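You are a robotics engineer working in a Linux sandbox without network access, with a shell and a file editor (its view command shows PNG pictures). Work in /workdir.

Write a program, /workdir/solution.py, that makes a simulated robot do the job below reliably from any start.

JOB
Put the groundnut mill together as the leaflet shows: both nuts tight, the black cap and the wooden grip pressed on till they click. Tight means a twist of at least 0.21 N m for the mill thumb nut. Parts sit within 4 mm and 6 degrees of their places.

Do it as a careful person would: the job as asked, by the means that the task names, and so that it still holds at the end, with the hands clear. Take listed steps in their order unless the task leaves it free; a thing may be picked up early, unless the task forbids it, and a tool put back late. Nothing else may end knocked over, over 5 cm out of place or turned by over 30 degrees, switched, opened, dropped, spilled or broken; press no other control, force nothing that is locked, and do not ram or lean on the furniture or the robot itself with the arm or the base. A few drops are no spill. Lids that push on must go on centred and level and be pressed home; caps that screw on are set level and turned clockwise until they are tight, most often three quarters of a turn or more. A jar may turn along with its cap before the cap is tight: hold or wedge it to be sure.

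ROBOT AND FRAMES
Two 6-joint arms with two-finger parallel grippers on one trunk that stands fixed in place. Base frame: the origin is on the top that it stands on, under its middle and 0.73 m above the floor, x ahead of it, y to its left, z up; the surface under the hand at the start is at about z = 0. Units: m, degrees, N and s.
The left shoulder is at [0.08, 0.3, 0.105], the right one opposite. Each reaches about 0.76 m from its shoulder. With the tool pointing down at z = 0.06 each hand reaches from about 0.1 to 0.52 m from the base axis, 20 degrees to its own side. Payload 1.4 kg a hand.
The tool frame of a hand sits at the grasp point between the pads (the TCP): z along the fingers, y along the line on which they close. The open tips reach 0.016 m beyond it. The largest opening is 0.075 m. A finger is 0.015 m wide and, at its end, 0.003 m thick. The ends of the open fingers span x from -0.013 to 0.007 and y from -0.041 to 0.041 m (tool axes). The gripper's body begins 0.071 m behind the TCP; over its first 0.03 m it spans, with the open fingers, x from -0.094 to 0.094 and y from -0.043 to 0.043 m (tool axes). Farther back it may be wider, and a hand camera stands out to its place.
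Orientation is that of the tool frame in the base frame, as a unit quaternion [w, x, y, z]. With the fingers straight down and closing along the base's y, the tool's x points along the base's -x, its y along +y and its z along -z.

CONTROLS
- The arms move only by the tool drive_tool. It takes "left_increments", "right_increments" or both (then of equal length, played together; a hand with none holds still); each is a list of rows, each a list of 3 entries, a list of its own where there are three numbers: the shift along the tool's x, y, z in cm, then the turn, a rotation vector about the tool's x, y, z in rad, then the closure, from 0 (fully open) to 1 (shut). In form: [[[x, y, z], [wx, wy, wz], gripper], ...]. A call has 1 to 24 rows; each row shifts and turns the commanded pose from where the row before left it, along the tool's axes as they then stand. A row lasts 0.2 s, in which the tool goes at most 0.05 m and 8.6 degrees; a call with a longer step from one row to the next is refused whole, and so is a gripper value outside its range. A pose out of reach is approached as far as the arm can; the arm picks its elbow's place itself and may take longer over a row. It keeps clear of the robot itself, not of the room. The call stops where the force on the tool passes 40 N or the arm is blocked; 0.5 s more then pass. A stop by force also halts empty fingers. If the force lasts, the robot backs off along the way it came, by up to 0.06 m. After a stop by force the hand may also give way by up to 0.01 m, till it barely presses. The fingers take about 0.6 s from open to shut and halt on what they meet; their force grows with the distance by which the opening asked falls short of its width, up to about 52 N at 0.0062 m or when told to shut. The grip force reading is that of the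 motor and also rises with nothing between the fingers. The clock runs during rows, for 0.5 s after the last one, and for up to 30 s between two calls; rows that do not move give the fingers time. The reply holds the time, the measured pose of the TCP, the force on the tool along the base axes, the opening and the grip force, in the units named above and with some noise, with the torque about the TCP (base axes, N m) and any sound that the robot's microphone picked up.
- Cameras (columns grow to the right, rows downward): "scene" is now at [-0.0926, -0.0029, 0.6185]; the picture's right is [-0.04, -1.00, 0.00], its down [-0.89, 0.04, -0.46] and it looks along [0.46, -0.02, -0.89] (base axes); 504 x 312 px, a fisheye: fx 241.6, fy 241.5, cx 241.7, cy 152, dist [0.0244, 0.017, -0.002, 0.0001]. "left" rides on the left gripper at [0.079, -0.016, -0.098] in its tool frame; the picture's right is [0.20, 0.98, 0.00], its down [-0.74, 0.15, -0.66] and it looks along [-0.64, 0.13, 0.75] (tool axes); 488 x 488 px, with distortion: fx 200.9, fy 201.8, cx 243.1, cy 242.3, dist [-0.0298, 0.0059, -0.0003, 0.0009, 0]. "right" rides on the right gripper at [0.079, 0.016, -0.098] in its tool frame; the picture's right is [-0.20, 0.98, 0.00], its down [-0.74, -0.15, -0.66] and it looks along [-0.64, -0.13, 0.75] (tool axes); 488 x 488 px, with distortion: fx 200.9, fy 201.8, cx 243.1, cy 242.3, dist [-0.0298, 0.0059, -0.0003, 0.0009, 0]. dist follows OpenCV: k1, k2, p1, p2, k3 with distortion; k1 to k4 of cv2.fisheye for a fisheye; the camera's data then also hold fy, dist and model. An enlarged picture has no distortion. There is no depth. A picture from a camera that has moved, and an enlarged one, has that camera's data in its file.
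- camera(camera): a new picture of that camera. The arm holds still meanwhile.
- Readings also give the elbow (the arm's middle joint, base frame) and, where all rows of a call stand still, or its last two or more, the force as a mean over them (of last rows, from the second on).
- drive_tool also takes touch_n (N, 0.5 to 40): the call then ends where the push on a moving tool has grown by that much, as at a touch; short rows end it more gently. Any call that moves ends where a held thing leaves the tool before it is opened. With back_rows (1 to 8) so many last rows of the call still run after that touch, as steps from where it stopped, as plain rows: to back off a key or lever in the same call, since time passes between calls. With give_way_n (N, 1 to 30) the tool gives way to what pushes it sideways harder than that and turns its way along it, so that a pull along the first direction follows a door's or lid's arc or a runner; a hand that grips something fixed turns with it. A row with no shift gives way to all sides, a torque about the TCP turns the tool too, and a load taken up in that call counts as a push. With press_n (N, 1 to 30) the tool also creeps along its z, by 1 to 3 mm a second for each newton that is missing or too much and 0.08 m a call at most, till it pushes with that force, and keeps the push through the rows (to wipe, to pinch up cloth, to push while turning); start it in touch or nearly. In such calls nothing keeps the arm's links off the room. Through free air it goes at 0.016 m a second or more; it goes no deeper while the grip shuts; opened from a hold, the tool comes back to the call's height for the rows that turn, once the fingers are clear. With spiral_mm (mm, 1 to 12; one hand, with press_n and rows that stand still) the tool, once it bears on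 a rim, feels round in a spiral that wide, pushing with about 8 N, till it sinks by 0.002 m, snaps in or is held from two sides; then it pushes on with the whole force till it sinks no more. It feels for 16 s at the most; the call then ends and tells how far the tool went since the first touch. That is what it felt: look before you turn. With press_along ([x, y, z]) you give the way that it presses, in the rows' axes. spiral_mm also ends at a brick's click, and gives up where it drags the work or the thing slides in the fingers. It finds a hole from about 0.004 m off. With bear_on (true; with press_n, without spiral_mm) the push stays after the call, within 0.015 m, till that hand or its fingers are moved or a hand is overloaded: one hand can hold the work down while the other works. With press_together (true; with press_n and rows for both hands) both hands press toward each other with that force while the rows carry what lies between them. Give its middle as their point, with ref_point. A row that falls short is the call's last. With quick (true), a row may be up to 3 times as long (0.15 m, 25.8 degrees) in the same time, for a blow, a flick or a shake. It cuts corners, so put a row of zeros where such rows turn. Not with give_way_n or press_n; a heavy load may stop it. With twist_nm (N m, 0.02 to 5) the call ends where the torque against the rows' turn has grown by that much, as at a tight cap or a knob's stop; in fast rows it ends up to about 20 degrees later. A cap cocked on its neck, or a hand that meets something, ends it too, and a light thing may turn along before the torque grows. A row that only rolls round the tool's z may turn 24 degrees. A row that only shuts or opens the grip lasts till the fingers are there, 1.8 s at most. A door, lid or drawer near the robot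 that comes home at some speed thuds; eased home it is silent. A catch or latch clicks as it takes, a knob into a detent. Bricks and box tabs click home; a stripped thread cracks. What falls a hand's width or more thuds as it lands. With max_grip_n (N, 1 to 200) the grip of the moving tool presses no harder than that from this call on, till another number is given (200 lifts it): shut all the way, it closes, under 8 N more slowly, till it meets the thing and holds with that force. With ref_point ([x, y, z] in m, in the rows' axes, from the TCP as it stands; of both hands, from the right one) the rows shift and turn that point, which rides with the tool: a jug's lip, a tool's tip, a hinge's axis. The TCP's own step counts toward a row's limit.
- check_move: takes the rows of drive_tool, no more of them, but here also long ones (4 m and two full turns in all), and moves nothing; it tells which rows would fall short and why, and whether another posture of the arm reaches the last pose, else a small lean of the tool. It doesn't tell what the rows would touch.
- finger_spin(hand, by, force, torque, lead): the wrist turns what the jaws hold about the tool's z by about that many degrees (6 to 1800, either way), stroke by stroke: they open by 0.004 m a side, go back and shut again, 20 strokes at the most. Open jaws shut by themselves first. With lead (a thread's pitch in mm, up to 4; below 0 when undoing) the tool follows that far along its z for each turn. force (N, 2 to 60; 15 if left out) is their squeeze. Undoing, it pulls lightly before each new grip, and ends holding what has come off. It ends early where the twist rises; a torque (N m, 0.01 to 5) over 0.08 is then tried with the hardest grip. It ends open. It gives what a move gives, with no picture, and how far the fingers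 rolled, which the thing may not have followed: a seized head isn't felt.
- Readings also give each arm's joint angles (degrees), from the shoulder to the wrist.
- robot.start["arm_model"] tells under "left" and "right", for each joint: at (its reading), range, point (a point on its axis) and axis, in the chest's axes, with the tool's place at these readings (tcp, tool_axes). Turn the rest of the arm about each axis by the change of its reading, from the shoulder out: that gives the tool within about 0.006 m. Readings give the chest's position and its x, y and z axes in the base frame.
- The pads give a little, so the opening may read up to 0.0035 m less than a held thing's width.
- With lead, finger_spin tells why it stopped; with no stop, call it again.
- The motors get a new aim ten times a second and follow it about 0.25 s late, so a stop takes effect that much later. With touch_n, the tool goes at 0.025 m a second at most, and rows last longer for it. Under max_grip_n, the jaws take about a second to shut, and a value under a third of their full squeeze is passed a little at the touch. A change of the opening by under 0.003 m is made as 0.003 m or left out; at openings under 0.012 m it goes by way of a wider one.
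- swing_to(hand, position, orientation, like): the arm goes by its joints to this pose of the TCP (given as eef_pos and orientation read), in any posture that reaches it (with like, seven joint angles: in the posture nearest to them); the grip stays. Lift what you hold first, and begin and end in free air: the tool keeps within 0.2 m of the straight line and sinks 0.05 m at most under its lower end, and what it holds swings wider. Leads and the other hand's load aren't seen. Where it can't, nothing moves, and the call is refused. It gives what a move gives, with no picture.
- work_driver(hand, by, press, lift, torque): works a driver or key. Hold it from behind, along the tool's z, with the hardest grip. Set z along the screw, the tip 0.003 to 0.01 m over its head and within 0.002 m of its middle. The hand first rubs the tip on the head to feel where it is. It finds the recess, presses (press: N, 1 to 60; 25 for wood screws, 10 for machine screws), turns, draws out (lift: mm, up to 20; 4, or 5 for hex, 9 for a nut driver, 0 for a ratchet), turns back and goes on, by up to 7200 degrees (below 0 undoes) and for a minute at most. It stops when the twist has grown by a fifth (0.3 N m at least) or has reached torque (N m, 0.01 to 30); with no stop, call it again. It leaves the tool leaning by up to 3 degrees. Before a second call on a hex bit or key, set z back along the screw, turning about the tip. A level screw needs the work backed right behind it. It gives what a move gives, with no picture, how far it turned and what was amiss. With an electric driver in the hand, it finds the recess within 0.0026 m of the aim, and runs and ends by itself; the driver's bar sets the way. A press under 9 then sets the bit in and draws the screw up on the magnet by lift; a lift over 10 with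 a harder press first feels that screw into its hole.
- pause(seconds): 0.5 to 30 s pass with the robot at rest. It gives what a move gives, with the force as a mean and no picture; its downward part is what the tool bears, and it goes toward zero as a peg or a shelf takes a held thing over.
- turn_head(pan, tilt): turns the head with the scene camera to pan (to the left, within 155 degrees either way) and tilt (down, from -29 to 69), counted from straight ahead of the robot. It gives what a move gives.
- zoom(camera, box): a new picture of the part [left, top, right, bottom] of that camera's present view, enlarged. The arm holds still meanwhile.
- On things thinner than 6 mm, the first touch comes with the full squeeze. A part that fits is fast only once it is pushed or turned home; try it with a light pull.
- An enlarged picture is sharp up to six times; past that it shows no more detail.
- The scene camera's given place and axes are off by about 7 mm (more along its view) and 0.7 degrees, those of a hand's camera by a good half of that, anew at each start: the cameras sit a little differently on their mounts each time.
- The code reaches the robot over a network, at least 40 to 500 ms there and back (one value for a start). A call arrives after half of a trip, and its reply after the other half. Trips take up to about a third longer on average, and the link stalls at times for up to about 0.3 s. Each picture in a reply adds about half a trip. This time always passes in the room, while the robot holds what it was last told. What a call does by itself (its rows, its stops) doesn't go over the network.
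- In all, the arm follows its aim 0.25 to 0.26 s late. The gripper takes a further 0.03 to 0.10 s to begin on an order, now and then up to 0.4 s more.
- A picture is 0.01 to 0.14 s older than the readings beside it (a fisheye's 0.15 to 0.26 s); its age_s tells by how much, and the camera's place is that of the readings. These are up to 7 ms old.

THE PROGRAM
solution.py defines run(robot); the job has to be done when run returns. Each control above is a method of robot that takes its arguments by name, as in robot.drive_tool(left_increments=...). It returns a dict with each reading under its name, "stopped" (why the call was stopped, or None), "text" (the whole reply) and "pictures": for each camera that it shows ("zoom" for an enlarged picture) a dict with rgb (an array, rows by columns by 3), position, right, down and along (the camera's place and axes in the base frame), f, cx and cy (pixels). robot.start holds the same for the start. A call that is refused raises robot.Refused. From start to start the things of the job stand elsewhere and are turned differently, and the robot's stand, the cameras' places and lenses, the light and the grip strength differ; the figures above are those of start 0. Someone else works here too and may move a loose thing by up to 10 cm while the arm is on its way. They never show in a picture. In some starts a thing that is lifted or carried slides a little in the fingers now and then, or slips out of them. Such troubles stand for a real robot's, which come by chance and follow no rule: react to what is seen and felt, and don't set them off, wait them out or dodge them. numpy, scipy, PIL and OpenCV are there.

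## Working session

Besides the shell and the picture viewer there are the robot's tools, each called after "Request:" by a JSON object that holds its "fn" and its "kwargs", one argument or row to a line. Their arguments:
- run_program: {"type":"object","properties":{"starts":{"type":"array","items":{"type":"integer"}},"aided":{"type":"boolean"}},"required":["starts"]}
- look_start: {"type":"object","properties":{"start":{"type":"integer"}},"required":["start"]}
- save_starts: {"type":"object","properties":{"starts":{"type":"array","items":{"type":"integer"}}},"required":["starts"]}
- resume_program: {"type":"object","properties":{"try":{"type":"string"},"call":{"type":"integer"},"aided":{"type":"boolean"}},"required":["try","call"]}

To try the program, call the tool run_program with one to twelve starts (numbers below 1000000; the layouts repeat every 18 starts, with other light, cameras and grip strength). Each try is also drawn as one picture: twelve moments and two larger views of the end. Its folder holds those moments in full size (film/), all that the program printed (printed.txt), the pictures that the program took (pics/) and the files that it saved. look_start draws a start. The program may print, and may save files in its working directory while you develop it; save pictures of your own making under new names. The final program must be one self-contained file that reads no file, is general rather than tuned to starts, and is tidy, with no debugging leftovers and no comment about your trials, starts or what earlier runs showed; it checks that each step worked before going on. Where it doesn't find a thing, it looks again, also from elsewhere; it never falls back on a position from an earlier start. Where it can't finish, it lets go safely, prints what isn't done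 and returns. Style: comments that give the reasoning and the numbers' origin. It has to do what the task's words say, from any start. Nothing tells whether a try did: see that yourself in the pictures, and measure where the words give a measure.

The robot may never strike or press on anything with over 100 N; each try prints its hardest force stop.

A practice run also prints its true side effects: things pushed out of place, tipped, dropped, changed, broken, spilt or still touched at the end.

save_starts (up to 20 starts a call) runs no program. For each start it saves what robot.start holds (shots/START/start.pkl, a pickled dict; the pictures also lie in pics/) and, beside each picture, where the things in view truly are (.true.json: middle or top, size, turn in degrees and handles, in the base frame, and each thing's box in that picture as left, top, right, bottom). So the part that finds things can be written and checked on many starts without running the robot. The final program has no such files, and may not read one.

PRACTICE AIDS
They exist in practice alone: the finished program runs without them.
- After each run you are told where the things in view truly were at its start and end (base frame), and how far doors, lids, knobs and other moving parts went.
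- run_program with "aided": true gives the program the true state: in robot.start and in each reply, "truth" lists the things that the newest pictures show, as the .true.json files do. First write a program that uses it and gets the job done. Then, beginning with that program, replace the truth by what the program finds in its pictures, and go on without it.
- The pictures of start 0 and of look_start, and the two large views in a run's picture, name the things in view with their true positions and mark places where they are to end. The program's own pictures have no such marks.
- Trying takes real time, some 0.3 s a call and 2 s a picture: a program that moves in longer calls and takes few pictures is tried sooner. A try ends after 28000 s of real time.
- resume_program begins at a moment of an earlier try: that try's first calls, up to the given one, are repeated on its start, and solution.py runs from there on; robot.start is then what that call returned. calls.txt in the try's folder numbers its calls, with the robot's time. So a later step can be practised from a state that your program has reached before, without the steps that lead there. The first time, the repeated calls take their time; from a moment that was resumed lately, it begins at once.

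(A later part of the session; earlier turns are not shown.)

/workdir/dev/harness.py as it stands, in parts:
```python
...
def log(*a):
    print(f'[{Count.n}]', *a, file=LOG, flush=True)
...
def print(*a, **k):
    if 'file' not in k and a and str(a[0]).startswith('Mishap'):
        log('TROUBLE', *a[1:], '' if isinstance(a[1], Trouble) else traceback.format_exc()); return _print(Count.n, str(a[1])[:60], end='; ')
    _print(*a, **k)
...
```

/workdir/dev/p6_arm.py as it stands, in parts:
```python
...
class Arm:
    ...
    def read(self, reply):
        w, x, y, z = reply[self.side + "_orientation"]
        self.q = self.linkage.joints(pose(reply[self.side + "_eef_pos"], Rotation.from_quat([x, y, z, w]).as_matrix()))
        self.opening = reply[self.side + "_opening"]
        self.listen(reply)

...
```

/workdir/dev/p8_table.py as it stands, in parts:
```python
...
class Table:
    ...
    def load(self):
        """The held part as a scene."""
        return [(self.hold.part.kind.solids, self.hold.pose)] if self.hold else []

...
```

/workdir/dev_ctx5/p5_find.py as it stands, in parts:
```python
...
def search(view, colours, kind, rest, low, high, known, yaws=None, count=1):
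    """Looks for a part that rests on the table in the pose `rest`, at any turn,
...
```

```bash
cd /workdir/dev; W=175 ./lg 036_start4 165 176 "get_bear|   sag|learn|travel" | cut -c1-175; echo; W=190 ./lg 036_start4 215 249 "get_bear|   sag|learn|SURVEY|TRUTH" | grep -v "drive r"; grep -a TRUTH ../runs/036_start4/log.txt | grep -ao "^\[[0-9]*\]\|'mill hopper', [^)]*)\|'feed worm', [^)]*)" | tr '\n' ' ' | cut -c1-500
```

```text
[165] drive l 4 [ 217. -108. 68.6] F [-1 3 1] M [0.07 0.13 0.03] o 42.1 g 0 
[166] drive l 2 [ 214.8 -110.5 68.4] F [ 1 -1 3] M [0.06 0.12 0.02] o 42.1 g 0 
[167] sight worm sup 0.85 d [-0.25 -0.17 -0.07] r [-0.14 -0.17 -0.02]
[168] drive l 4 {'touch_n': 25} [ 214. -110.3 40.2] F [0 1 3] M [ 0.07 -0.05 0.02] o 42.1 g 0 
[169] sight worm sup 0.87 d [ 0.5 0.06 -0.36] r [-0.09 -0.11 -0. ]
[170] drive l 2 [ 214.8 -110.7 35.2] F [-2 7 0] M [ 0.09 0. -0.03] o 42.1 g 0 
[171] drive l 2 [ 214.8 -110.8 35.2] F [-3 6 -1] M [ 0.05 -0.02 -0.02] o 42.1 g 0 
[172] drive l 2 [ 215.1 -110.9 35.6] F [-1 5 -1] M [ 0.07 0. -0.05] o 42.1 g 0 
[173] drive l 2 [ 214.8 -110.7 35.9] F [ 0 -1 -1] M [ 0.03 -0.07 -0.04] o 42.1 g 0 
[174] drive l 1 [ 214.7 -110.6 35.9] F [ 1 -5 0] M [ 0.09 -0.05 -0.02] o 23.9 g 58 
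[175] drive l 7 [ 213.2 -108.3 91.2] F [0 0 0] M [ 0.01 0.04 -0.02] o 0.0 g 45 7 (left hand): the held thing left the tool 
[175] TROUBLE the worm has slipped out of the fingers 
[176] drive l 1 [ 213.3 -108.4 91.3] F [ 0 3 -3] M [-0.01 -0.02 -0.03] o 12.0 g 0 

[215] drive l 1 [352.1 4.6 166.4] F [ 0 -1 -2] M [ 0.11 0.01 -0.01] o 42.1 g 0 
[216] drive l 11 [350.1 5.6 265. ] F [-6 6 -7] M [-0.01 -0.12 -0.04] o 42.1 g 0 
[217] drive l 10 [299.1 54.3 270.7] F [ 4 -2 5] M [ 0.08 0.06 -0.03] o 42.1 g 0 
[217] travel left q [-46. 92. 64. 81. 3. -6.] t 1.6
[218] RISE worm -0.1 sup 0.72 TRUE [355, 20, 115] yaw 153 tilt 0
[218] #### saved 5 cpu 62
[218] === TAKE hopper left merit 0.88 at [250.24 252.32 26.01] head 15 tilt 32 -> head -78 tilt 32 pt [-10.08 47.44 40. ] twist 0 skew 0 SEAT
[219] drive l 16 [257.8 174.6 101.4] F [ 3 -4 2] M [ 0.02 0.06 -0.09] o 33.1 g 0 
[219] travel left q [-47. 99. 106. 79. 33. -62.] t 3.2
[220] sight hopper sup 0.08 d [ -6.84 -34.11 12.33] r [-0.65 -1.17 -1.16]
[220] sight hopper sup 0.08 d [ -8.98 -34.33 11.78] r [-0.47 -0.49 -0.51]
[220] sight hopper sup 0.08 d [ -7.41 -34.92 13.26] r [-1.05 -0.32 -0.77]
[220] sight hopper sup 0.09 d [ -7.97 -36.01 13.86] r [-0.75 -0.22 -3.4 ]
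[220] sight hopper sup 0.07 d [ -6.93 -34.63 26.12] r [-2.18 -0.65 1.2 ]
[220] TROUBLE the hopper is not where it was 
[221] drive l 1 [258.3 175.5 101.4] F [-1 1 -1] M [ 0.03 0.08 -0.01] o 45.3 g 0 
[222] drive l 24 [295.3 300.8 531.9] F [ 0 0 -3] M [-0.05 0.11 -0.03] o 75.0 g 0 
[222] travel left q [ -0. 131. 75. 41. 0. 1.] t 3.3
[228] === TAKE hopper left merit 0.33 at [311.94 175.37 26.01] head -56 tilt 42 -> head 30 tilt 42 pt [42. 24.25 40. ] twist 0 skew 0 SEAT
[229] drive l 24 [358.4 219.6 103.5] F [-2 -1 2] M [ 0.07 -0.02 0.05] o 33.1 g 0 
[229] travel left q [ 1. 91. 101. 63. -40. 43.] t 5.3
[230] sight hopper sup 0.76 d [-4.18 -1.44 -1.01] r [-0.3 0.32 -0.62]
[231] drive l 4 [351. 212. 80.3] F [5 2 1] M [ 0.05 0.05 -0.05] o 33.1 g 0 
[232] drive l 2 [349.2 212.8 78.7] F [5 1 1] M [ 0.04 0.06 -0.03] o 33.1 g 0 
[233] sight hopper sup 0.72 d [ 0.23 -0.07 0.6 ] r [ 0.14 -0.04 0.33]
[234] drive l 5 {'touch_n': 25} [341.6 207.5 51.9] F [-1 1 2] M [-0.04 0.07 -0.09] o 33.1 g 0 
[235] sight hopper sup 0.70 d [-0.78 -0.27 -0.63] r [0.16 0.13 0.01]
[236] drive l 2 [340.3 207.8 45.9] F [-2 1 2] M [-0.06 0.06 -0.09] o 33.1 g 0 
[237] drive l 2 [339.6 206.9 46.9] F [6 2 0] M [-0.08 0.05 -0.09] o 33.1 g 0 
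[238] drive l 1 [340.3 208. 46.4] F [6 1 1] M [-0.07 -0.02 -0.07] o 7.1 g 58 
[239] drive l 7 [338.7 209.7 101.7] F [-1 0 -4] M [ 0. -0.17 0.02] o 7.1 g 58 
[240] see_hold hopper sup 0.71 d [-0.95 -1.42 -0.5 ] r [ 0.05 -0.3 -1.81]
[241] drive l 24 [408. 202.7 253. ] F [ 0 0 -1] M [-0.01 0.03 -0.03] o 0.0 g 42 9 (left hand): the held thing left the tool 
[241] TROUBLE the left arm was stopped on its way: stopped in row 9 (left hand): the held thing left the tool 
[242] drive l 1 [408. 202.7 252.9] F [0 0 0] M [-0.02 -0.01 0. ] o 12.0 g 0 
[243] drive l 15 [297.7 301.1 533.5] F [ 0 -2 -3] M [ 0.06 0.14 -0.05] o 75.0 g 0 
[243] travel left q [ 1. 130. 75. 40. -1. -1.] t 2.1
[249] TROUBLE the hopper does not show 
[14] 'feed worm', [228, -92, 17], 0) 'mill hopper', [240, 256, 26], 0) [184] 'feed worm', [229, -91, 17], 0) 'mill hopper', [240, 256, 26], 0) [228] 'feed worm', [355, 20, 115], 0) 'mill hopper', [303, 179, 26], 0) [249] 'feed worm', [355, 20, 115], 0) 'mill hopper', [477, 279, 36], 52) [255] 'feed worm', [355, 20, 115], 0) 'mill hopper', [477, 279, 36], 52) [261] 'feed worm', [355, 20, 115], 0) 'mill hopper', [477, 279, 36], 52) [267] 'feed worm', [355, 20, 115], 0) 'mill hopper', [477, 279, 36
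```

```bash
cd /workdir/dev; cat > slips <<'EOF'
#!/usr/bin/env python
# slips RUNPREFIX : every loss of a part, where it happened and how the part lay afterwards
import sys,glob,re
N={'bowl':'paste bowl','spindle':'mill spindle','worm':'feed worm','hopper':'mill hopper','bridge':'bridge bar','collar':'spacer collar','crank':'mill crank','nut':'mill thumb nut','cap':'spindle cap','grip':'crank grip'}
for d in sorted(sum((glob.glob('/workdir/runs/'+a+'*') for a in sys.argv[1:]),[])):
    L=open(d+'/log.txt').read().split('\n'); part=None
    for i,l in enumerate(L):
        m=re.search(r'=== TAKE (.*?) (left|right)',l)
        if m: part=m[1]
        if 'drive' in l and 'left the tool' in l:
            nxt=next((x for x in L[i:] if ' TRUTH ' in x),'')
            pos=re.search(r'\[([^\[\]]*)\] F',l)[1].split()
            print(d[-12:],l.split()[0],part,'at',[round(float(p)) for p in pos],'->',re.findall("'%s', ([^)]*)\\)"%N.get(part,part),nxt))
EOF
chmod +x slips; ./slips 033 036; W=200 ./lg 036_start3 470 504 "get_bear|   sag|learn|SURVEY|TRUTH" | tail -32 | cut -c1-150
```

```text
/036_start14 [139] upper burr at [335, -28, 66] -> ['[338, -31, 11], 0']
/036_start14 [330] bridge at [175, -17, 66] -> ['[183, -27, 7], 0']
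s/036_start3 [490] crank at [512, 42, 72] -> ['[509, 37, 21], 0']
s/036_start4 [175] worm at [213, -108, 91] -> ['[229, -91, 17], 0']
s/036_start4 [241] hopper at [408, 203, 253] -> ['[477, 279, 36], 52']
[484] sight crank sup 0.63 d [ 0.13 -0.02 0.97] r [-0.34 -0.43 -0.12]
[485] drive l 2 [517.1 39.7 19.4] F [-11 4 0] M [-0.04 0.1 0. ] o 34.6 g 0 
[486] drive l 2 [515.7 38.9 17.1] F [ 8 -2 5] M [ 0.07 0.16 -0.06] o 34.6 g 0 
[487] drive l 2 [515.8 38.8 17. ] F [-10 3 -1] M [-0.06 0.02 -0.02] o 34.6 g 0 
[488] drive l 2 [517.1 39.2 18.9] F [-11 4 0] M [-0.09 -0.02 0. ] o 34.6 g 0 
[489] drive l 1 [516.6 39.6 18.7] F [2 0 3] M [ 0.19 -0.02 0.02] o 13.1 g 60 
[490] drive l 7 [512.2 42.1 71.8] F [1 0 0] M [0.03 0.02 0.01] o 0.0 g 46 7 (left hand): the held thing left the tool 
[490] TROUBLE the crank has slipped out of the fingers 
[491] drive l 1 [512.2 42. 71.7] F [-1 -1 0] M [-0.02 -0.03 0.01] o 12.0 g 0 
[491] TROUBLE there is no free way for the left arm 
[492] drive l 1 [513.6 41.7 73.3] F [-11 3 -3] M [-0.04 -0.06 0.02] o 24.0 g 0 
[492] TROUBLE there is no free way for the left arm 
[493] drive l 1 [513.6 41.3 73.7] F [ 0 -1 0] M [0. 0.02 0.01] o 36.0 g 0 
[493] TROUBLE there is no free way for the left arm 
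[494] drive l 1 [513.5 41.2 73.7] F [1 1 1] M [-0.03 -0.04 -0.02] o 48.0 g 0 
[494] TROUBLE there is no free way for the left arm 
[495] drive l 1 [513.5 40.9 73.6] F [ 1 0 -1] M [ 0.01 -0.04 -0.02] o 60.0 g 0 
[496] drive l 4 [511.9 43. 103.1] F [-12 5 -4] M [-0.01 -0.06 0. ] o 60.0 g 0 
[497] drive l 24 [337.3 286.5 514.6] F [ 0 -1 2] M [ 0.06 0.1 -0.06] o 75.0 g 0 
[498] drive l 5 [299.9 300.2 534.8] F [0 0 4] M [0.04 0.1 0. ] o 75.0 g 0 
[498] travel left q [ -0. 130. 74. 40. 0. -0.] t 4.1
[504] === TAKE crank left merit 0.51 at [518.5 31.89 20.56] head -89 tilt 34 -> head -26 tilt 34 pt [55. 0. 7.] twist 0 skew 14 SEAT
[504] TROUBLE there is no room for the left arm where it is to go 
[504] === TAKE crank left merit 0.26 at [518.5 31.89 20.56] head -89 tilt 34 -> head -26 tilt 34 pt [30. 0. 7.] twist 0 skew 14 SEAT
[504] TROUBLE there is no free way for the left arm 
[504] === TAKE crank left merit 0.13 at [518.5 31.89 20.56] head -103 tilt 48 -> head -26 tilt 48 pt [30. 0. 7.] twist 0 skew 0 SEAT
[504] TROUBLE there is no free way for the left arm 
[504] === TAKE crank left merit 0.03 at [518.5 31.89 20.56] head -103 tilt 48 -> head -26 tilt 48 pt [30. 0. 7.] twist 0 skew 0 SEAT
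[504] TROUBLE there is no free way for the left arm 
[504] === TAKE crank left merit -0.01 at [518.5 31.89 20.56] head -89 tilt 34 -> head -26 tilt 34 pt [30. 0. 7.] twist 0 skew 14 SEAT
[504] TROUBLE there is no free way for the left arm 
[504] Traceback (most recent call last):
```

```bash
cd /workdir/dev; W=150 ./lg 036_start16 14 32 "get_bear|   sag|learn|SURVEY|TRUTH|sight" | cut -c1-150 | tail -12; W=190 ./lg 036_start16 188 194 "get_bear|learn|SURVEY|TRUTH|sight" | head -12; echo; W=150 ./lg 036_start10 170 256 "  drive|get_bear|   sag|learn|SURVEY|TRUTH|sight" | head -20;  W=200 ./lg 036_start10 184 184 | head -3;  W=200 ./lg 036_start10 183 185 "sag|travel" | head
```

```text
[24] drive l 2 [412.6 503.6 22.9] F [-2 -1 0] M [ 0. 0.04 -0.04] o 56.0 g 0 
[25] drive l 2 [412.2 503.7 22.9] F [3 2 1] M [-0.01 0.02 -0.03] o 56.0 g 0 
[26] drive l 1 [412.3 503.7 22.8] F [-2 -1 0] M [ 0. -0.03 -0.05] o 35.1 g 53 
[27] drive l 7 [408.4 500.3 78.6] F [ 1 1 -4] M [ 0.04 -0.07 -0.09] o 35.1 g 53 
[28] see_hold bowl sup 0.70 d [-0.48 0.45 -0.32] r [ 0.17 -0.13 -0.06]
[28] TROUBLE there is no free way for the left arm 
[28] TROUBLE there is no free way for the left arm 
[29] drive l 5 [416.3 502.7 59.1] F [1 0 2] M [0.03 0.11 0. ] o 35.1 g 53 
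[29] travel left q [29. 69. 81. 56. 0. 4.] t 29.8
[30] see_hold bowl sup 0.69 d [-0.46 0.48 -0.3 ] r [ 0.27 -0.19 -0.11]
[31] drive l 3 [411.2 502.5 41.7] F [2 1 2] M [-0.07 0.07 -0.07] o 35.1 g 52 
[32] drive l 6 {'touch_n': 20} [410. 502.6 21.6] F [2 1 9] M [ 0.11 0.14 -0.04] o 35.1 g 53 
[188] drive l 20 [295.7 300.9 531.8] F [0 0 1] M [0.04 0.1 0.04] o 74.4 g 0 
[188] sag [ 0.63 -1.01 -0.94 -0.06 -1.15 -0.95] q [ -0.81 130.64 75.48 40.2 1.35 0.2 ]
[188] travel left q [ -1. 131. 75. 40. 1. 0.] t 3.2
[189] drive l 24 [223.8 148.4 791.6] F [ 0 1 -4] M [ 0. 0. -0.05] o 74.4 g 0 
[190] drive l 24 [-49.8 94.3 786.9] F [ 0 2 -4] M [ 0.03 -0.05 0.01] o 74.4 g 0 left hand out of reach, approached as far as the arm can: row 12 (row 12: the arm would meet the robot's body;
[190] sag [ 1.21 -1.49 -2.29 1.1 0.11 -1.67] q [-116.82 99.89 36.69 -0.82 -2.13 1.29]
[190] TROUBLE the left arm was stopped on its way: it was out of reach 
[190] sag [ 1.21 -1.49 -2.29 1.1 0.11 -1.67] q [-116.82 99.89 36.69 -0.82 -2.13 1.29]
[191] drive l 5 [-39.3 108.1 751.8] F [-2 1 4] M [ 0.04 -0.05 0.05] o 74.4 g 0 
[191] sag [ 1.08 -1.07 -1.54 0.77 -0.05 -1.51] q [-115.53 111.44 57.33 -9.95 -2.42 0.17]
[191] === TAKE worm right merit 0.81 at [178.38 269.24 16.99] head 80 tilt 39 -> head 50 tilt 39 pt [ 0. 0. 22.] twist 0 skew 0 [350. 20.]
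[192] drive l 24 [203.2 118.4 615.1] F [ 1 -1 2] M [-0.03 -0.05 0.04] o 74.4 g 0 

[173] see_hold worm sup 0.69 d [0.2 0.23 0.94] r [ 0.17 0.63 -0.09]
[173] see_lean peg sup 0.63 d [-0.06 0.1 -0. ] r [-0.03 -0.16 -0. ]
[173] PEG [-0.54 0.18 -0. ]
[173] OBS worm [ 0.32 1.07 221.94] lean [-0.4 0.04] yaw 20.9 TRUE [405, 272, 239] yaw 134 tilt 1
[175] see_hold worm sup 0.69 d [0.17 0.27 0.95] r [ 0.21 0.37 -0.11]
[175] see_lean peg sup 0.60 d [-0.04 0.06 -0.01] r [-0.07 -0.19 -0. ]
[175] PEG [-0.61 0.26 -0.01]
[175] OBS worm [ -0.34 0.69 220.25] lean [-0.37 -0.06] yaw 20.8 TRUE [404, 271, 237] yaw 134 tilt 1
[177] see_hold worm sup 0.69 d [0.29 0.25 0.87] r [ 0.08 0.59 -0.04]
[177] see_lean peg sup 0.55 d [-0.05 0.06 -0.01] r [-0.09 -0.22 -0. ]
[177] PEG [-0.7 0.32 -0.01]
[177] OBS worm [ 0.02 0.66 210.51] lean [ 1.59 -0.37] yaw 20.8 TRUE [405, 271, 227] yaw 134 tilt 1
[179] see_hold worm sup 0.56 d [0.42 0.2 0.6 ] r [-0.09 -0.03 0.05]
[179] OBS worm [ -1.9 0.06 132.03] lean [ 0.03 -0.38] yaw 19.8 TRUE [404, 270, 149] yaw 133 tilt 0
[179] LOWERED True 0.0
[182] travel left q [ -5. 102. 73. 86. -1. 1.] t 1.5
[183] RISE worm -0.7 sup 0.76 TRUE [404, 270, 115] yaw 133 tilt 0
[183] #### saved 5 cpu 95
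[183] === TAKE hopper left merit 0.90 at [157.13 474.97 26. ] head 37 tilt 32 -> head 42 tilt 32 pt [36.04 32.45 40. ] twist 0 skew 0 SEAT
[184] TROUBLE the left arm was stopped on its way: stopped in row 24 (left hand): the arm was blocked (forearm on something outside) 
[184] TROUBLE the left arm was stopped on its way: stopped in row 24 (left hand): the arm was blocked (forearm on something outside) 
[183] get_bearings stand sup 0.68 d [ 0.66 -0.61 -0.47] r [-0.33 0.12 0.29]
[183] learn left [ 0.05 -0.13 -0.31 1.34 0.24 -1.14] [ 2.32 -0.45 1.59] [-0.03 -0.06 0.26]
[183] RISE worm -0.7 sup 0.76 TRUE [404, 270, 115] yaw 133 tilt 0
[183] #### saved 5 cpu 95
[183] === TAKE hopper left merit 0.90 at [157.13 474.97 26. ] head 37 tilt 32 -> head 42 tilt 32 pt [36.04 32.45 40. ] twist 0 skew 0 SEAT
[184] drive l 24 [119.7 530.5 102. ] F [-1 1 0] M [ 0.05 -0.09 -0.08] o 33.3 g 0 24 (left hand): the arm was blocked (forearm on something outside) the left forearm leant on something, up to 13 N 
[184] TROUBLE the left arm was stopped on its way: stopped in row 24 (left hand): the arm was blocked (forearm on something outside) 
[185] drive l 1 [119.7 530.3 102. ] F [0 2 1] M [ 0.03 -0.05 -0.05] o 45.2 g 0 
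[185] === TAKE hopper left merit 0.84 at [157.13 474.97 26. ] head 109 tilt 38 -> head -66 tilt 38 pt [-19.73 44.31 40. ] twist 0 skew 0 SEAT
```

```bash
cd /workdir/dev; W=150 ./lg 036_start10 625 700 "  drive|get_bear|   sag|learn|SURVEY|TRUTH|sight|see_peg" | cut -c1-130 | head -42
```

```text
[627] see_hold crank sup 0.37 d [-0.04 0.43 0.43] r [-0.11 0.03 0.24]
[627] see_hold crank sup 0.37 d [-0.04 0.46 0.44] r [-0.14 0.03 0.23]
[627] see_hold crank sup 0.37 d [-0.04 0.46 0.44] r [-0.14 0.03 0.23]
[627] see_hold crank sup 0.23 d [-7.66 -0.37 11.63] r [-3.16 18.24 -8.92]
[629] travel left q [ -2. 78. 53. 89. -31. 50.] t 7.9
[630] see_hold crank sup 0.40 d [1.12 0.78 2.08] r [-0.46 2.04 0.08]
[630] see_hold crank sup 0.42 d [1.28 0.68 2.17] r [-0.62 2.33 -0.32]
[630] see_hold crank sup 0.30 d [ 3.43 -0.31 8.98] r [-12.71 19.94 -6.52]
[630] see_hold crank sup 0.34 d [-1.26 0.65 -2.96] r [ 2.68 10.56 -0.48]
[630] OBS crank [ 2.37 2.57 233.68] lean [-0.68 -2.81] yaw -56.7 TRUE [434, 232, 254] yaw 123 tilt 1
[632] see_hold crank sup 0.43 d [-0.31 0.46 0.76] r [ 0.41 -0.03 -0.14]
[632] see_hold crank sup 0.39 d [0.32 1.16 0.45] r [-0.97 0.45 -0.72]
[632] see_hold crank sup 0.41 d [0.06 0.62 0.27] r [-0.81 0.14 -0.03]
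[632] see_hold crank sup 0.34 d [10.55 -1.86 10.55] r [ 2.11 13. 1.42]
[632] see_lean peg sup 0.64 d [-0.01 -0. 0. ] r [ 0.16 -0.4 0. ]
[632] PEG [-1.2 -0.49 -0. ]
[632] OBS crank [ 1.09 -2.47 221. ] lean [-0.02 1.45] yaw -58.0 TRUE [430, 230, 243] yaw 122 tilt 2
[637] see_hold crank sup 0.40 d [-0.35 0.47 0.66] r [ 0.44 -0.07 -0.1 ]
[637] see_hold crank sup 0.41 d [0.05 0.3 0.32] r [-0.29 0.22 -0.02]
[637] see_hold crank sup 0.26 d [ 1.3 -0.08 6.79] r [-12.54 17.18 -6.99]
[637] see_hold crank sup 0.28 d [-2.45 2.37 -3.48] r [ 3.25 9.13 -5.8 ]
[637] see_lean peg sup 0.52 d [-0.02 -0. -0.01] r [ 0.02 -0.38 -0. ]
[637] PEG [-1.15 -0.07 -0.01]
[637] OBS crank [ -0.75 2.28 220.26] lean [-0.38 -0.27] yaw -57.6 TRUE [429, 234, 241] yaw 122 tilt 0
[639] see_hold crank sup 0.38 d [0.89 0.76 1.85] r [-0.23 1.71 -0.02]
[639] see_hold crank sup 0.41 d [1.32 1.46 1.29] r [-1.4 1.89 -0.91]
[639] see_hold crank sup 0.25 d [1.21 0.02 7.25] r [-13.71 17.34 -5.48]
[639] see_hold crank sup 0.25 d [-1.99 0.68 -3.06] r [ 2.35 9.77 -3.24]
[639] see_lean peg sup 0.52 d [-0.04 0.01 -0.02] r [-0.15 -0.7 0. ]
[639] PEG [-2.14 0.47 -0.04]
[639] OBS crank [ 0.61 0.23 221.01] lean [-0.08 -2.22] yaw -57.4 TRUE [429, 232, 242] yaw 122 tilt 0
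[644] see_hold crank sup 0.43 d [-0.26 0.62 0.55] r [ 0.41 -0.07 -0.33]
[644] see_hold crank sup 0.41 d [0.7 1.46 0.26] r [-1.68 0.81 -0.59]
[644] see_hold crank sup 0.34 d [11.24 0.82 10.75] r [ 0.32 13.67 -1.29]
[644] see_hold crank sup 0.27 d [-0.14 0.47 -2.19] r [ 1.39 11.97 1.01]
[644] see_lean peg sup 0.54 d [-0.01 0. -0.01] r [ 0.2 -0.42 -0. ]
[644] PEG [-1.26 -0.6 -0.01]
[644] OBS crank [ -0.31 -0. 222.54] lean [-0.84 2.25] yaw -58.6 TRUE [428, 232, 245] yaw 121 tilt 2
[649] see_hold crank sup 0.42 d [-0.33 0.54 0.8 ] r [0.17 0.01 0.1 ]
[649] see_hold crank sup 0.43 d [-0.09 0.05 0.55] r [-0.32 0.18 0.4 ]
[649] see_hold crank sup 0.29 d [-3.35 0.07 -3.53] r [-0.25 9.16 0.47]
[649] see_hold crank sup 0.43 d [0.13 1.17 0.46] r [-0.87 0.35 -0.75]
```

```bash
cd /workdir/dev; grep -an "heard\|TAKE cap\|TAKE grip\|FORK\|HANDLE\|RISE cap\|RISE grip\|RISE crank\|TROUBLE" ../runs/036_start15/log.txt | sed 's/^[0-9]*://; s/  */ /g' | awk -F'[][]' '$2>600' | sed 's/drive \(.\) \([0-9]*\) .*F \(\[[^]]*\]\).* o \([0-9.]*\) g [0-9]*/drive \1 \2 F\3 o \4/' | cut -c1-150 | head -40; grep -a -A1 "^\[184\].*drive" ../runs/036_start10/log.txt | tail -1; grep -a "^\[185\].*sag" ../runs/036_start10/log.txt | head -1
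```

```text
[619] RISE crank -0.3 sup 0.36 TRUE [358, 71, 208] yaw -180 tilt 5
[619] === TAKE cap left merit 0.80 at [393.03 -74.99 10.01] head -30 tilt 34 -> head -40 tilt 34 pt [ 0. 0. 11.] twist 0 skew 0 SEAT
[644] drive l 3 F[ 0 0 27] o 20.6 heard: snap
[649] RISE cap 0.9 sup 0.83 TRUE [405, 70, 216] yaw -148 tilt 0
[652] HANDLE [ 24.38 -49.71 29.25] [ 1.35 1.67 -89.7 ] [359, 69, 209] yaw -180 tilt 2
[652] FORK right 24 astray -90 head 45 tilt 38
[671] HANDLE [ 18.54 -65.32 34.24] [0.1 2.6 1.93] [405, 23, 209] yaw -88 tilt 2
[671] === TAKE grip right merit 0.74 at [ 296.59 -222.79 13.42] head 9 tilt 3 -> head -10 tilt 90 pt [ 0. 0. 20.] twist 0 skew 0 SEAT
[714] RISE grip 0.0 sup 0.39 TRUE [413, -25, 230] yaw 172 tilt 3
[717] HANDLE [ 16.85 -68.26 35.4 ] [0.12 2.79 4.94] [408, 23, 209] yaw -85 tilt 3
[717] FORK right 3 astray 5 head 75 tilt 46
[737] HANDLE [-13.16 -67.61 53.65] [1.03 3.06 2.84] [407, 23, 209] yaw -88 tilt 3
[737] FORK right 2 astray 3 head 75 tilt 46
[752] HANDLE [-12.38 -66.35 51.82] [1.54 3.31 0.99] [405, 23, 209] yaw -90 tilt 3
[756] HANDLE [ 7.08 -0.91 68.12] [0.17 2.86 0.26] [405, 23, 209] yaw -90 tilt 3
[761] HANDLE [-1.6 0.18 50.01] [0.04 2.92 0.27] [405, 23, 209] yaw -90 tilt 3
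[767] HANDLE [ 0.98 0.14 36.47] [-0.26 3.17 0.19] [405, 23, 209] yaw -90 tilt 3
[770] HANDLE [ 1.75 -0.33 26.92] [-0.47 2.94 0.25] [405, 23, 209] yaw -90 tilt 3
[773] HANDLE [-0.5 0.54 18.63] [-0.3 2.5 0.38] [405, 23, 209] yaw -90 tilt 3
[776] HANDLE [ 1.38 -0.16 9.7 ] [0.03 2.6 0.42] [405, 23, 209] yaw -90 tilt 3
[777] drive r 1 F[-2 -1 1] o 70.4 heard: snap, pop
[779] HANDLE [ 0.87 -0.84 10.17] [0.13 2.61 0.6 ] [406, 23, 209] yaw -90 tilt 3
[781] drive r 1 F[ 4 2 -2] o 75.0 heard: snap
[786] HANDLE [-14.9 -66.93 61.07] [0.71 2.65 1.02] [406, 23, 209] yaw -90 tilt 2
[786] === TAKE cap left merit 0.55 at [403.62 73.02 214.5 ] head -40 tilt 34 -> head -40 tilt 34 pt [ 0. 0. 11.] twist 0 skew 0 SEAT
[823] TROUBLE the cap does not click 
[825] === TAKE cap left merit 0.54 at [403.62 73.02 214.5 ] head -30 tilt 34 -> head -30 tilt 34 pt [ 0. 0. 11.] twist 0 skew 0 SEAT
[859] TROUBLE the cap does not click 
[860] === TAKE cap left merit 0.54 at [403.62 73.02 214.5 ] head -30 tilt 34 -> head -30 tilt 34 pt [ 0. 0. 11.] twist 0 skew 0 SEAT
[897] TROUBLE the cap does not click 
[184]    sag [0. 0. 0. 0. 0. 0.] q [ 88.84  97.73 104.26  77.1  -29.91  47.49]
[185]    sag [ 0.09 -0.02  0.01 -0.02 -0.15  0.16] q [ 88.75  97.75 104.25  77.12 -29.76  47.33]
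```

```bash
cd /workdir/dev; for s in 14 16 2 8 15; do echo start $s; grep -a -B1 -A6 "heard" ../runs/036_start$s/log.txt | grep -a "drive" | tail -$([ $s = 15 ] && echo 7 || echo 4) | sed 's/  */ /g; s/drive \(.\) \([0-9]*\) \(\[[^]]*\]\) F \(\[[^]]*\]\) M \(\[[^]]*\]\)/\1 \3 F\4 M\5/' | cut -c1-130; done; ls ../runs/036_start15 | grep -v "^f0\|^state\|^head"; tail -5 ../runs/036_start15/printed.txt | cut -c1-300
```

```text
start 14
[873] l [402.5 268.2 223. ] F[ 0 0 -3] M[ 0.07 -0.02 -0.06] o 20.8 g 60 
[874] l [403. 267.8 224.7] F[-4 1 -4] M[ 0.05 -0.04 0.01] o 39.8 g 0 
[875] l [398. 268.4 243. ] F[-6 0 -5] M[ 0.04 -0.08 0.04] o 39.8 g 0 
[1047] r [418.6 166. 213.5] F[ 0 -1 3] M[-0.14 0.1 0.1 ] o 70.5 g 60 heard: snap
start 16
[677] l [406.5 271.3 224.2] F[-4 0 -7] M[ 0.03 -0.2 0. ] o 20.9 g 53 
[678] l [406.5 271.3 224.5] F[ 0 0 -1] M[-0.01 -0.03 0.02] o 39.9 g 0 
[679] l [400.4 271.5 244.3] F[-5 1 -5] M[-0.02 -0.09 -0.01] o 39.9 g 0 
[790] r [416.4 168.5 218.8] F[-2 -4 1] M[-0.01 0.08 0.06] o 70.5 g 53 heard: snap
start 2
[753] l [403. 82.7 219.5] F[-5 2 -8] M[-0.07 0.01 -0.06] o 20.7 g 56 
[754] l [403.8 84. 219.8] F[ 1 0 -2] M[-0.07 0.02 -0.01] o 39.8 g 0 
[755] l [399. 86.5 239.1] F[-7 3 -7] M[-0.05 -0.08 -0.04] o 39.8 g 0 
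[966] r [381.4 -36.7 245.4] F[-4 -2 1] M[-0.17 -0.06 -0.02] o 70.3 g 56 heard: snap
start 8
[694] l [403.3 70.6 226.7] F[-3 4 -8] M[ 0. -0.19 0.01] o 21.1 g 51 
[695] l [403.7 71.5 226.3] F[0 0 0] M[ 0.04 0.01 -0.01] o 39.8 g 0 
[696] l [397.9 73.9 247.4] F[-6 4 -5] M[ 0.07 -0.11 0.01] o 39.8 g 0 
[836] r [405.9 -33. 219.6] F[-4 -3 1] M[-0.18 -0.04 0.01] o 70.6 g 51 heard: snap
start 15
[646] l [405.4 76.4 223.2] F[-1 1 -3] M[-0.05 -0.05 0.01] o 39.7 g 0 
[647] l [400.5 78.9 244.2] F[-7 4 -6] M[-0.08 -0.05 -0.02] o 39.7 g 0 
[777] r [409.9 -34.4 217. ] F[-2 -1 1] M[ 0. 0.08 -0.05] o 70.4 g 56 heard: snap, pop
[781] r [409.3 -34.1 217.7] F[ 4 2 -2] M[0.03 0.03 0. ] o 75.0 g 0 heard: snap
[782] r [398.9 -75.1 212.5] F[ 5 2 -1] M[-0.02 0.09 0.07] o 75.0 g 0 
[783] r [ 372. -119.1 251. ] F[ 0 0 -4] M[ 0.04 -0.14 0.1 ] o 75.0 g 0 
[784] r [327.9 -13.6 264.7] F[-2 -2 -2] M[ 0.1 -0.04 0.01] o 75.0 g 0 
calls.txt
film
film.png
log.txt
pics
printed.txt
solution.py
views.pkl
823 the cap does not click; 859 the cap does not click; 897 the cap does not click; FAILED at 13
```

```bash
cd /workdir/dev; ls ../runs/036_start10/film | head -20; ls ../runs/036_start10/pics | grep -n "18[0-9]_" | head; python - <<'EOF'
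import pickle,cv2,numpy as np
S=pickle.load(open('/workdir/runs/036_start10/state_5.pkl','rb')); print(S['d']['left_edge'], S['arms'][0]['offsets']*57.3,S['arms'][0]['drift'])
a=cv2.imread('/workdir/shots/10/pics/000_scene.png'); b=cv2.imread('/workdir/shots/10/pics/000_left.png')
import glob
f=sorted(glob.glob('/workdir/runs/036_start10/film/*')); c=cv2.imread(f[2]); print(a.shape,c.shape)
c=cv2.resize(c,(int(c.shape[1]*468/c.shape[0]),468)); cv2.imwrite('/tmp/m.png',np.hstack([cv2.resize(a,None,fx=1.5,fy=1.5)[:,:450],c]))
EOF
```

```text
00_0s.png
01_65s.png
02_156s.png
03_221s.png
04_349s.png
05_546s.png
06_845s.png
07_1111s.png
08_1369s.png
09_1597s.png
10_1971s.png
11_2334s.png
227:1181_zoom.json
228:1181_zoom.png
229:1185_zoom.json
230:1185_zoom.png
231:1189_zoom.json
232:1189_zoom.png
297:182_zoom.json
298:182_zoom.png
299:184_zoom.json
300:184_zoom.png
0.610000000000001 [ 0.04984492 -0.13172798 -0.31476518  1.33582741  0.23573169 -1.1371044 ] [ 0.00231962 -0.00045433  0.00159076]
(312, 504, 3) (400, 640, 3)
```

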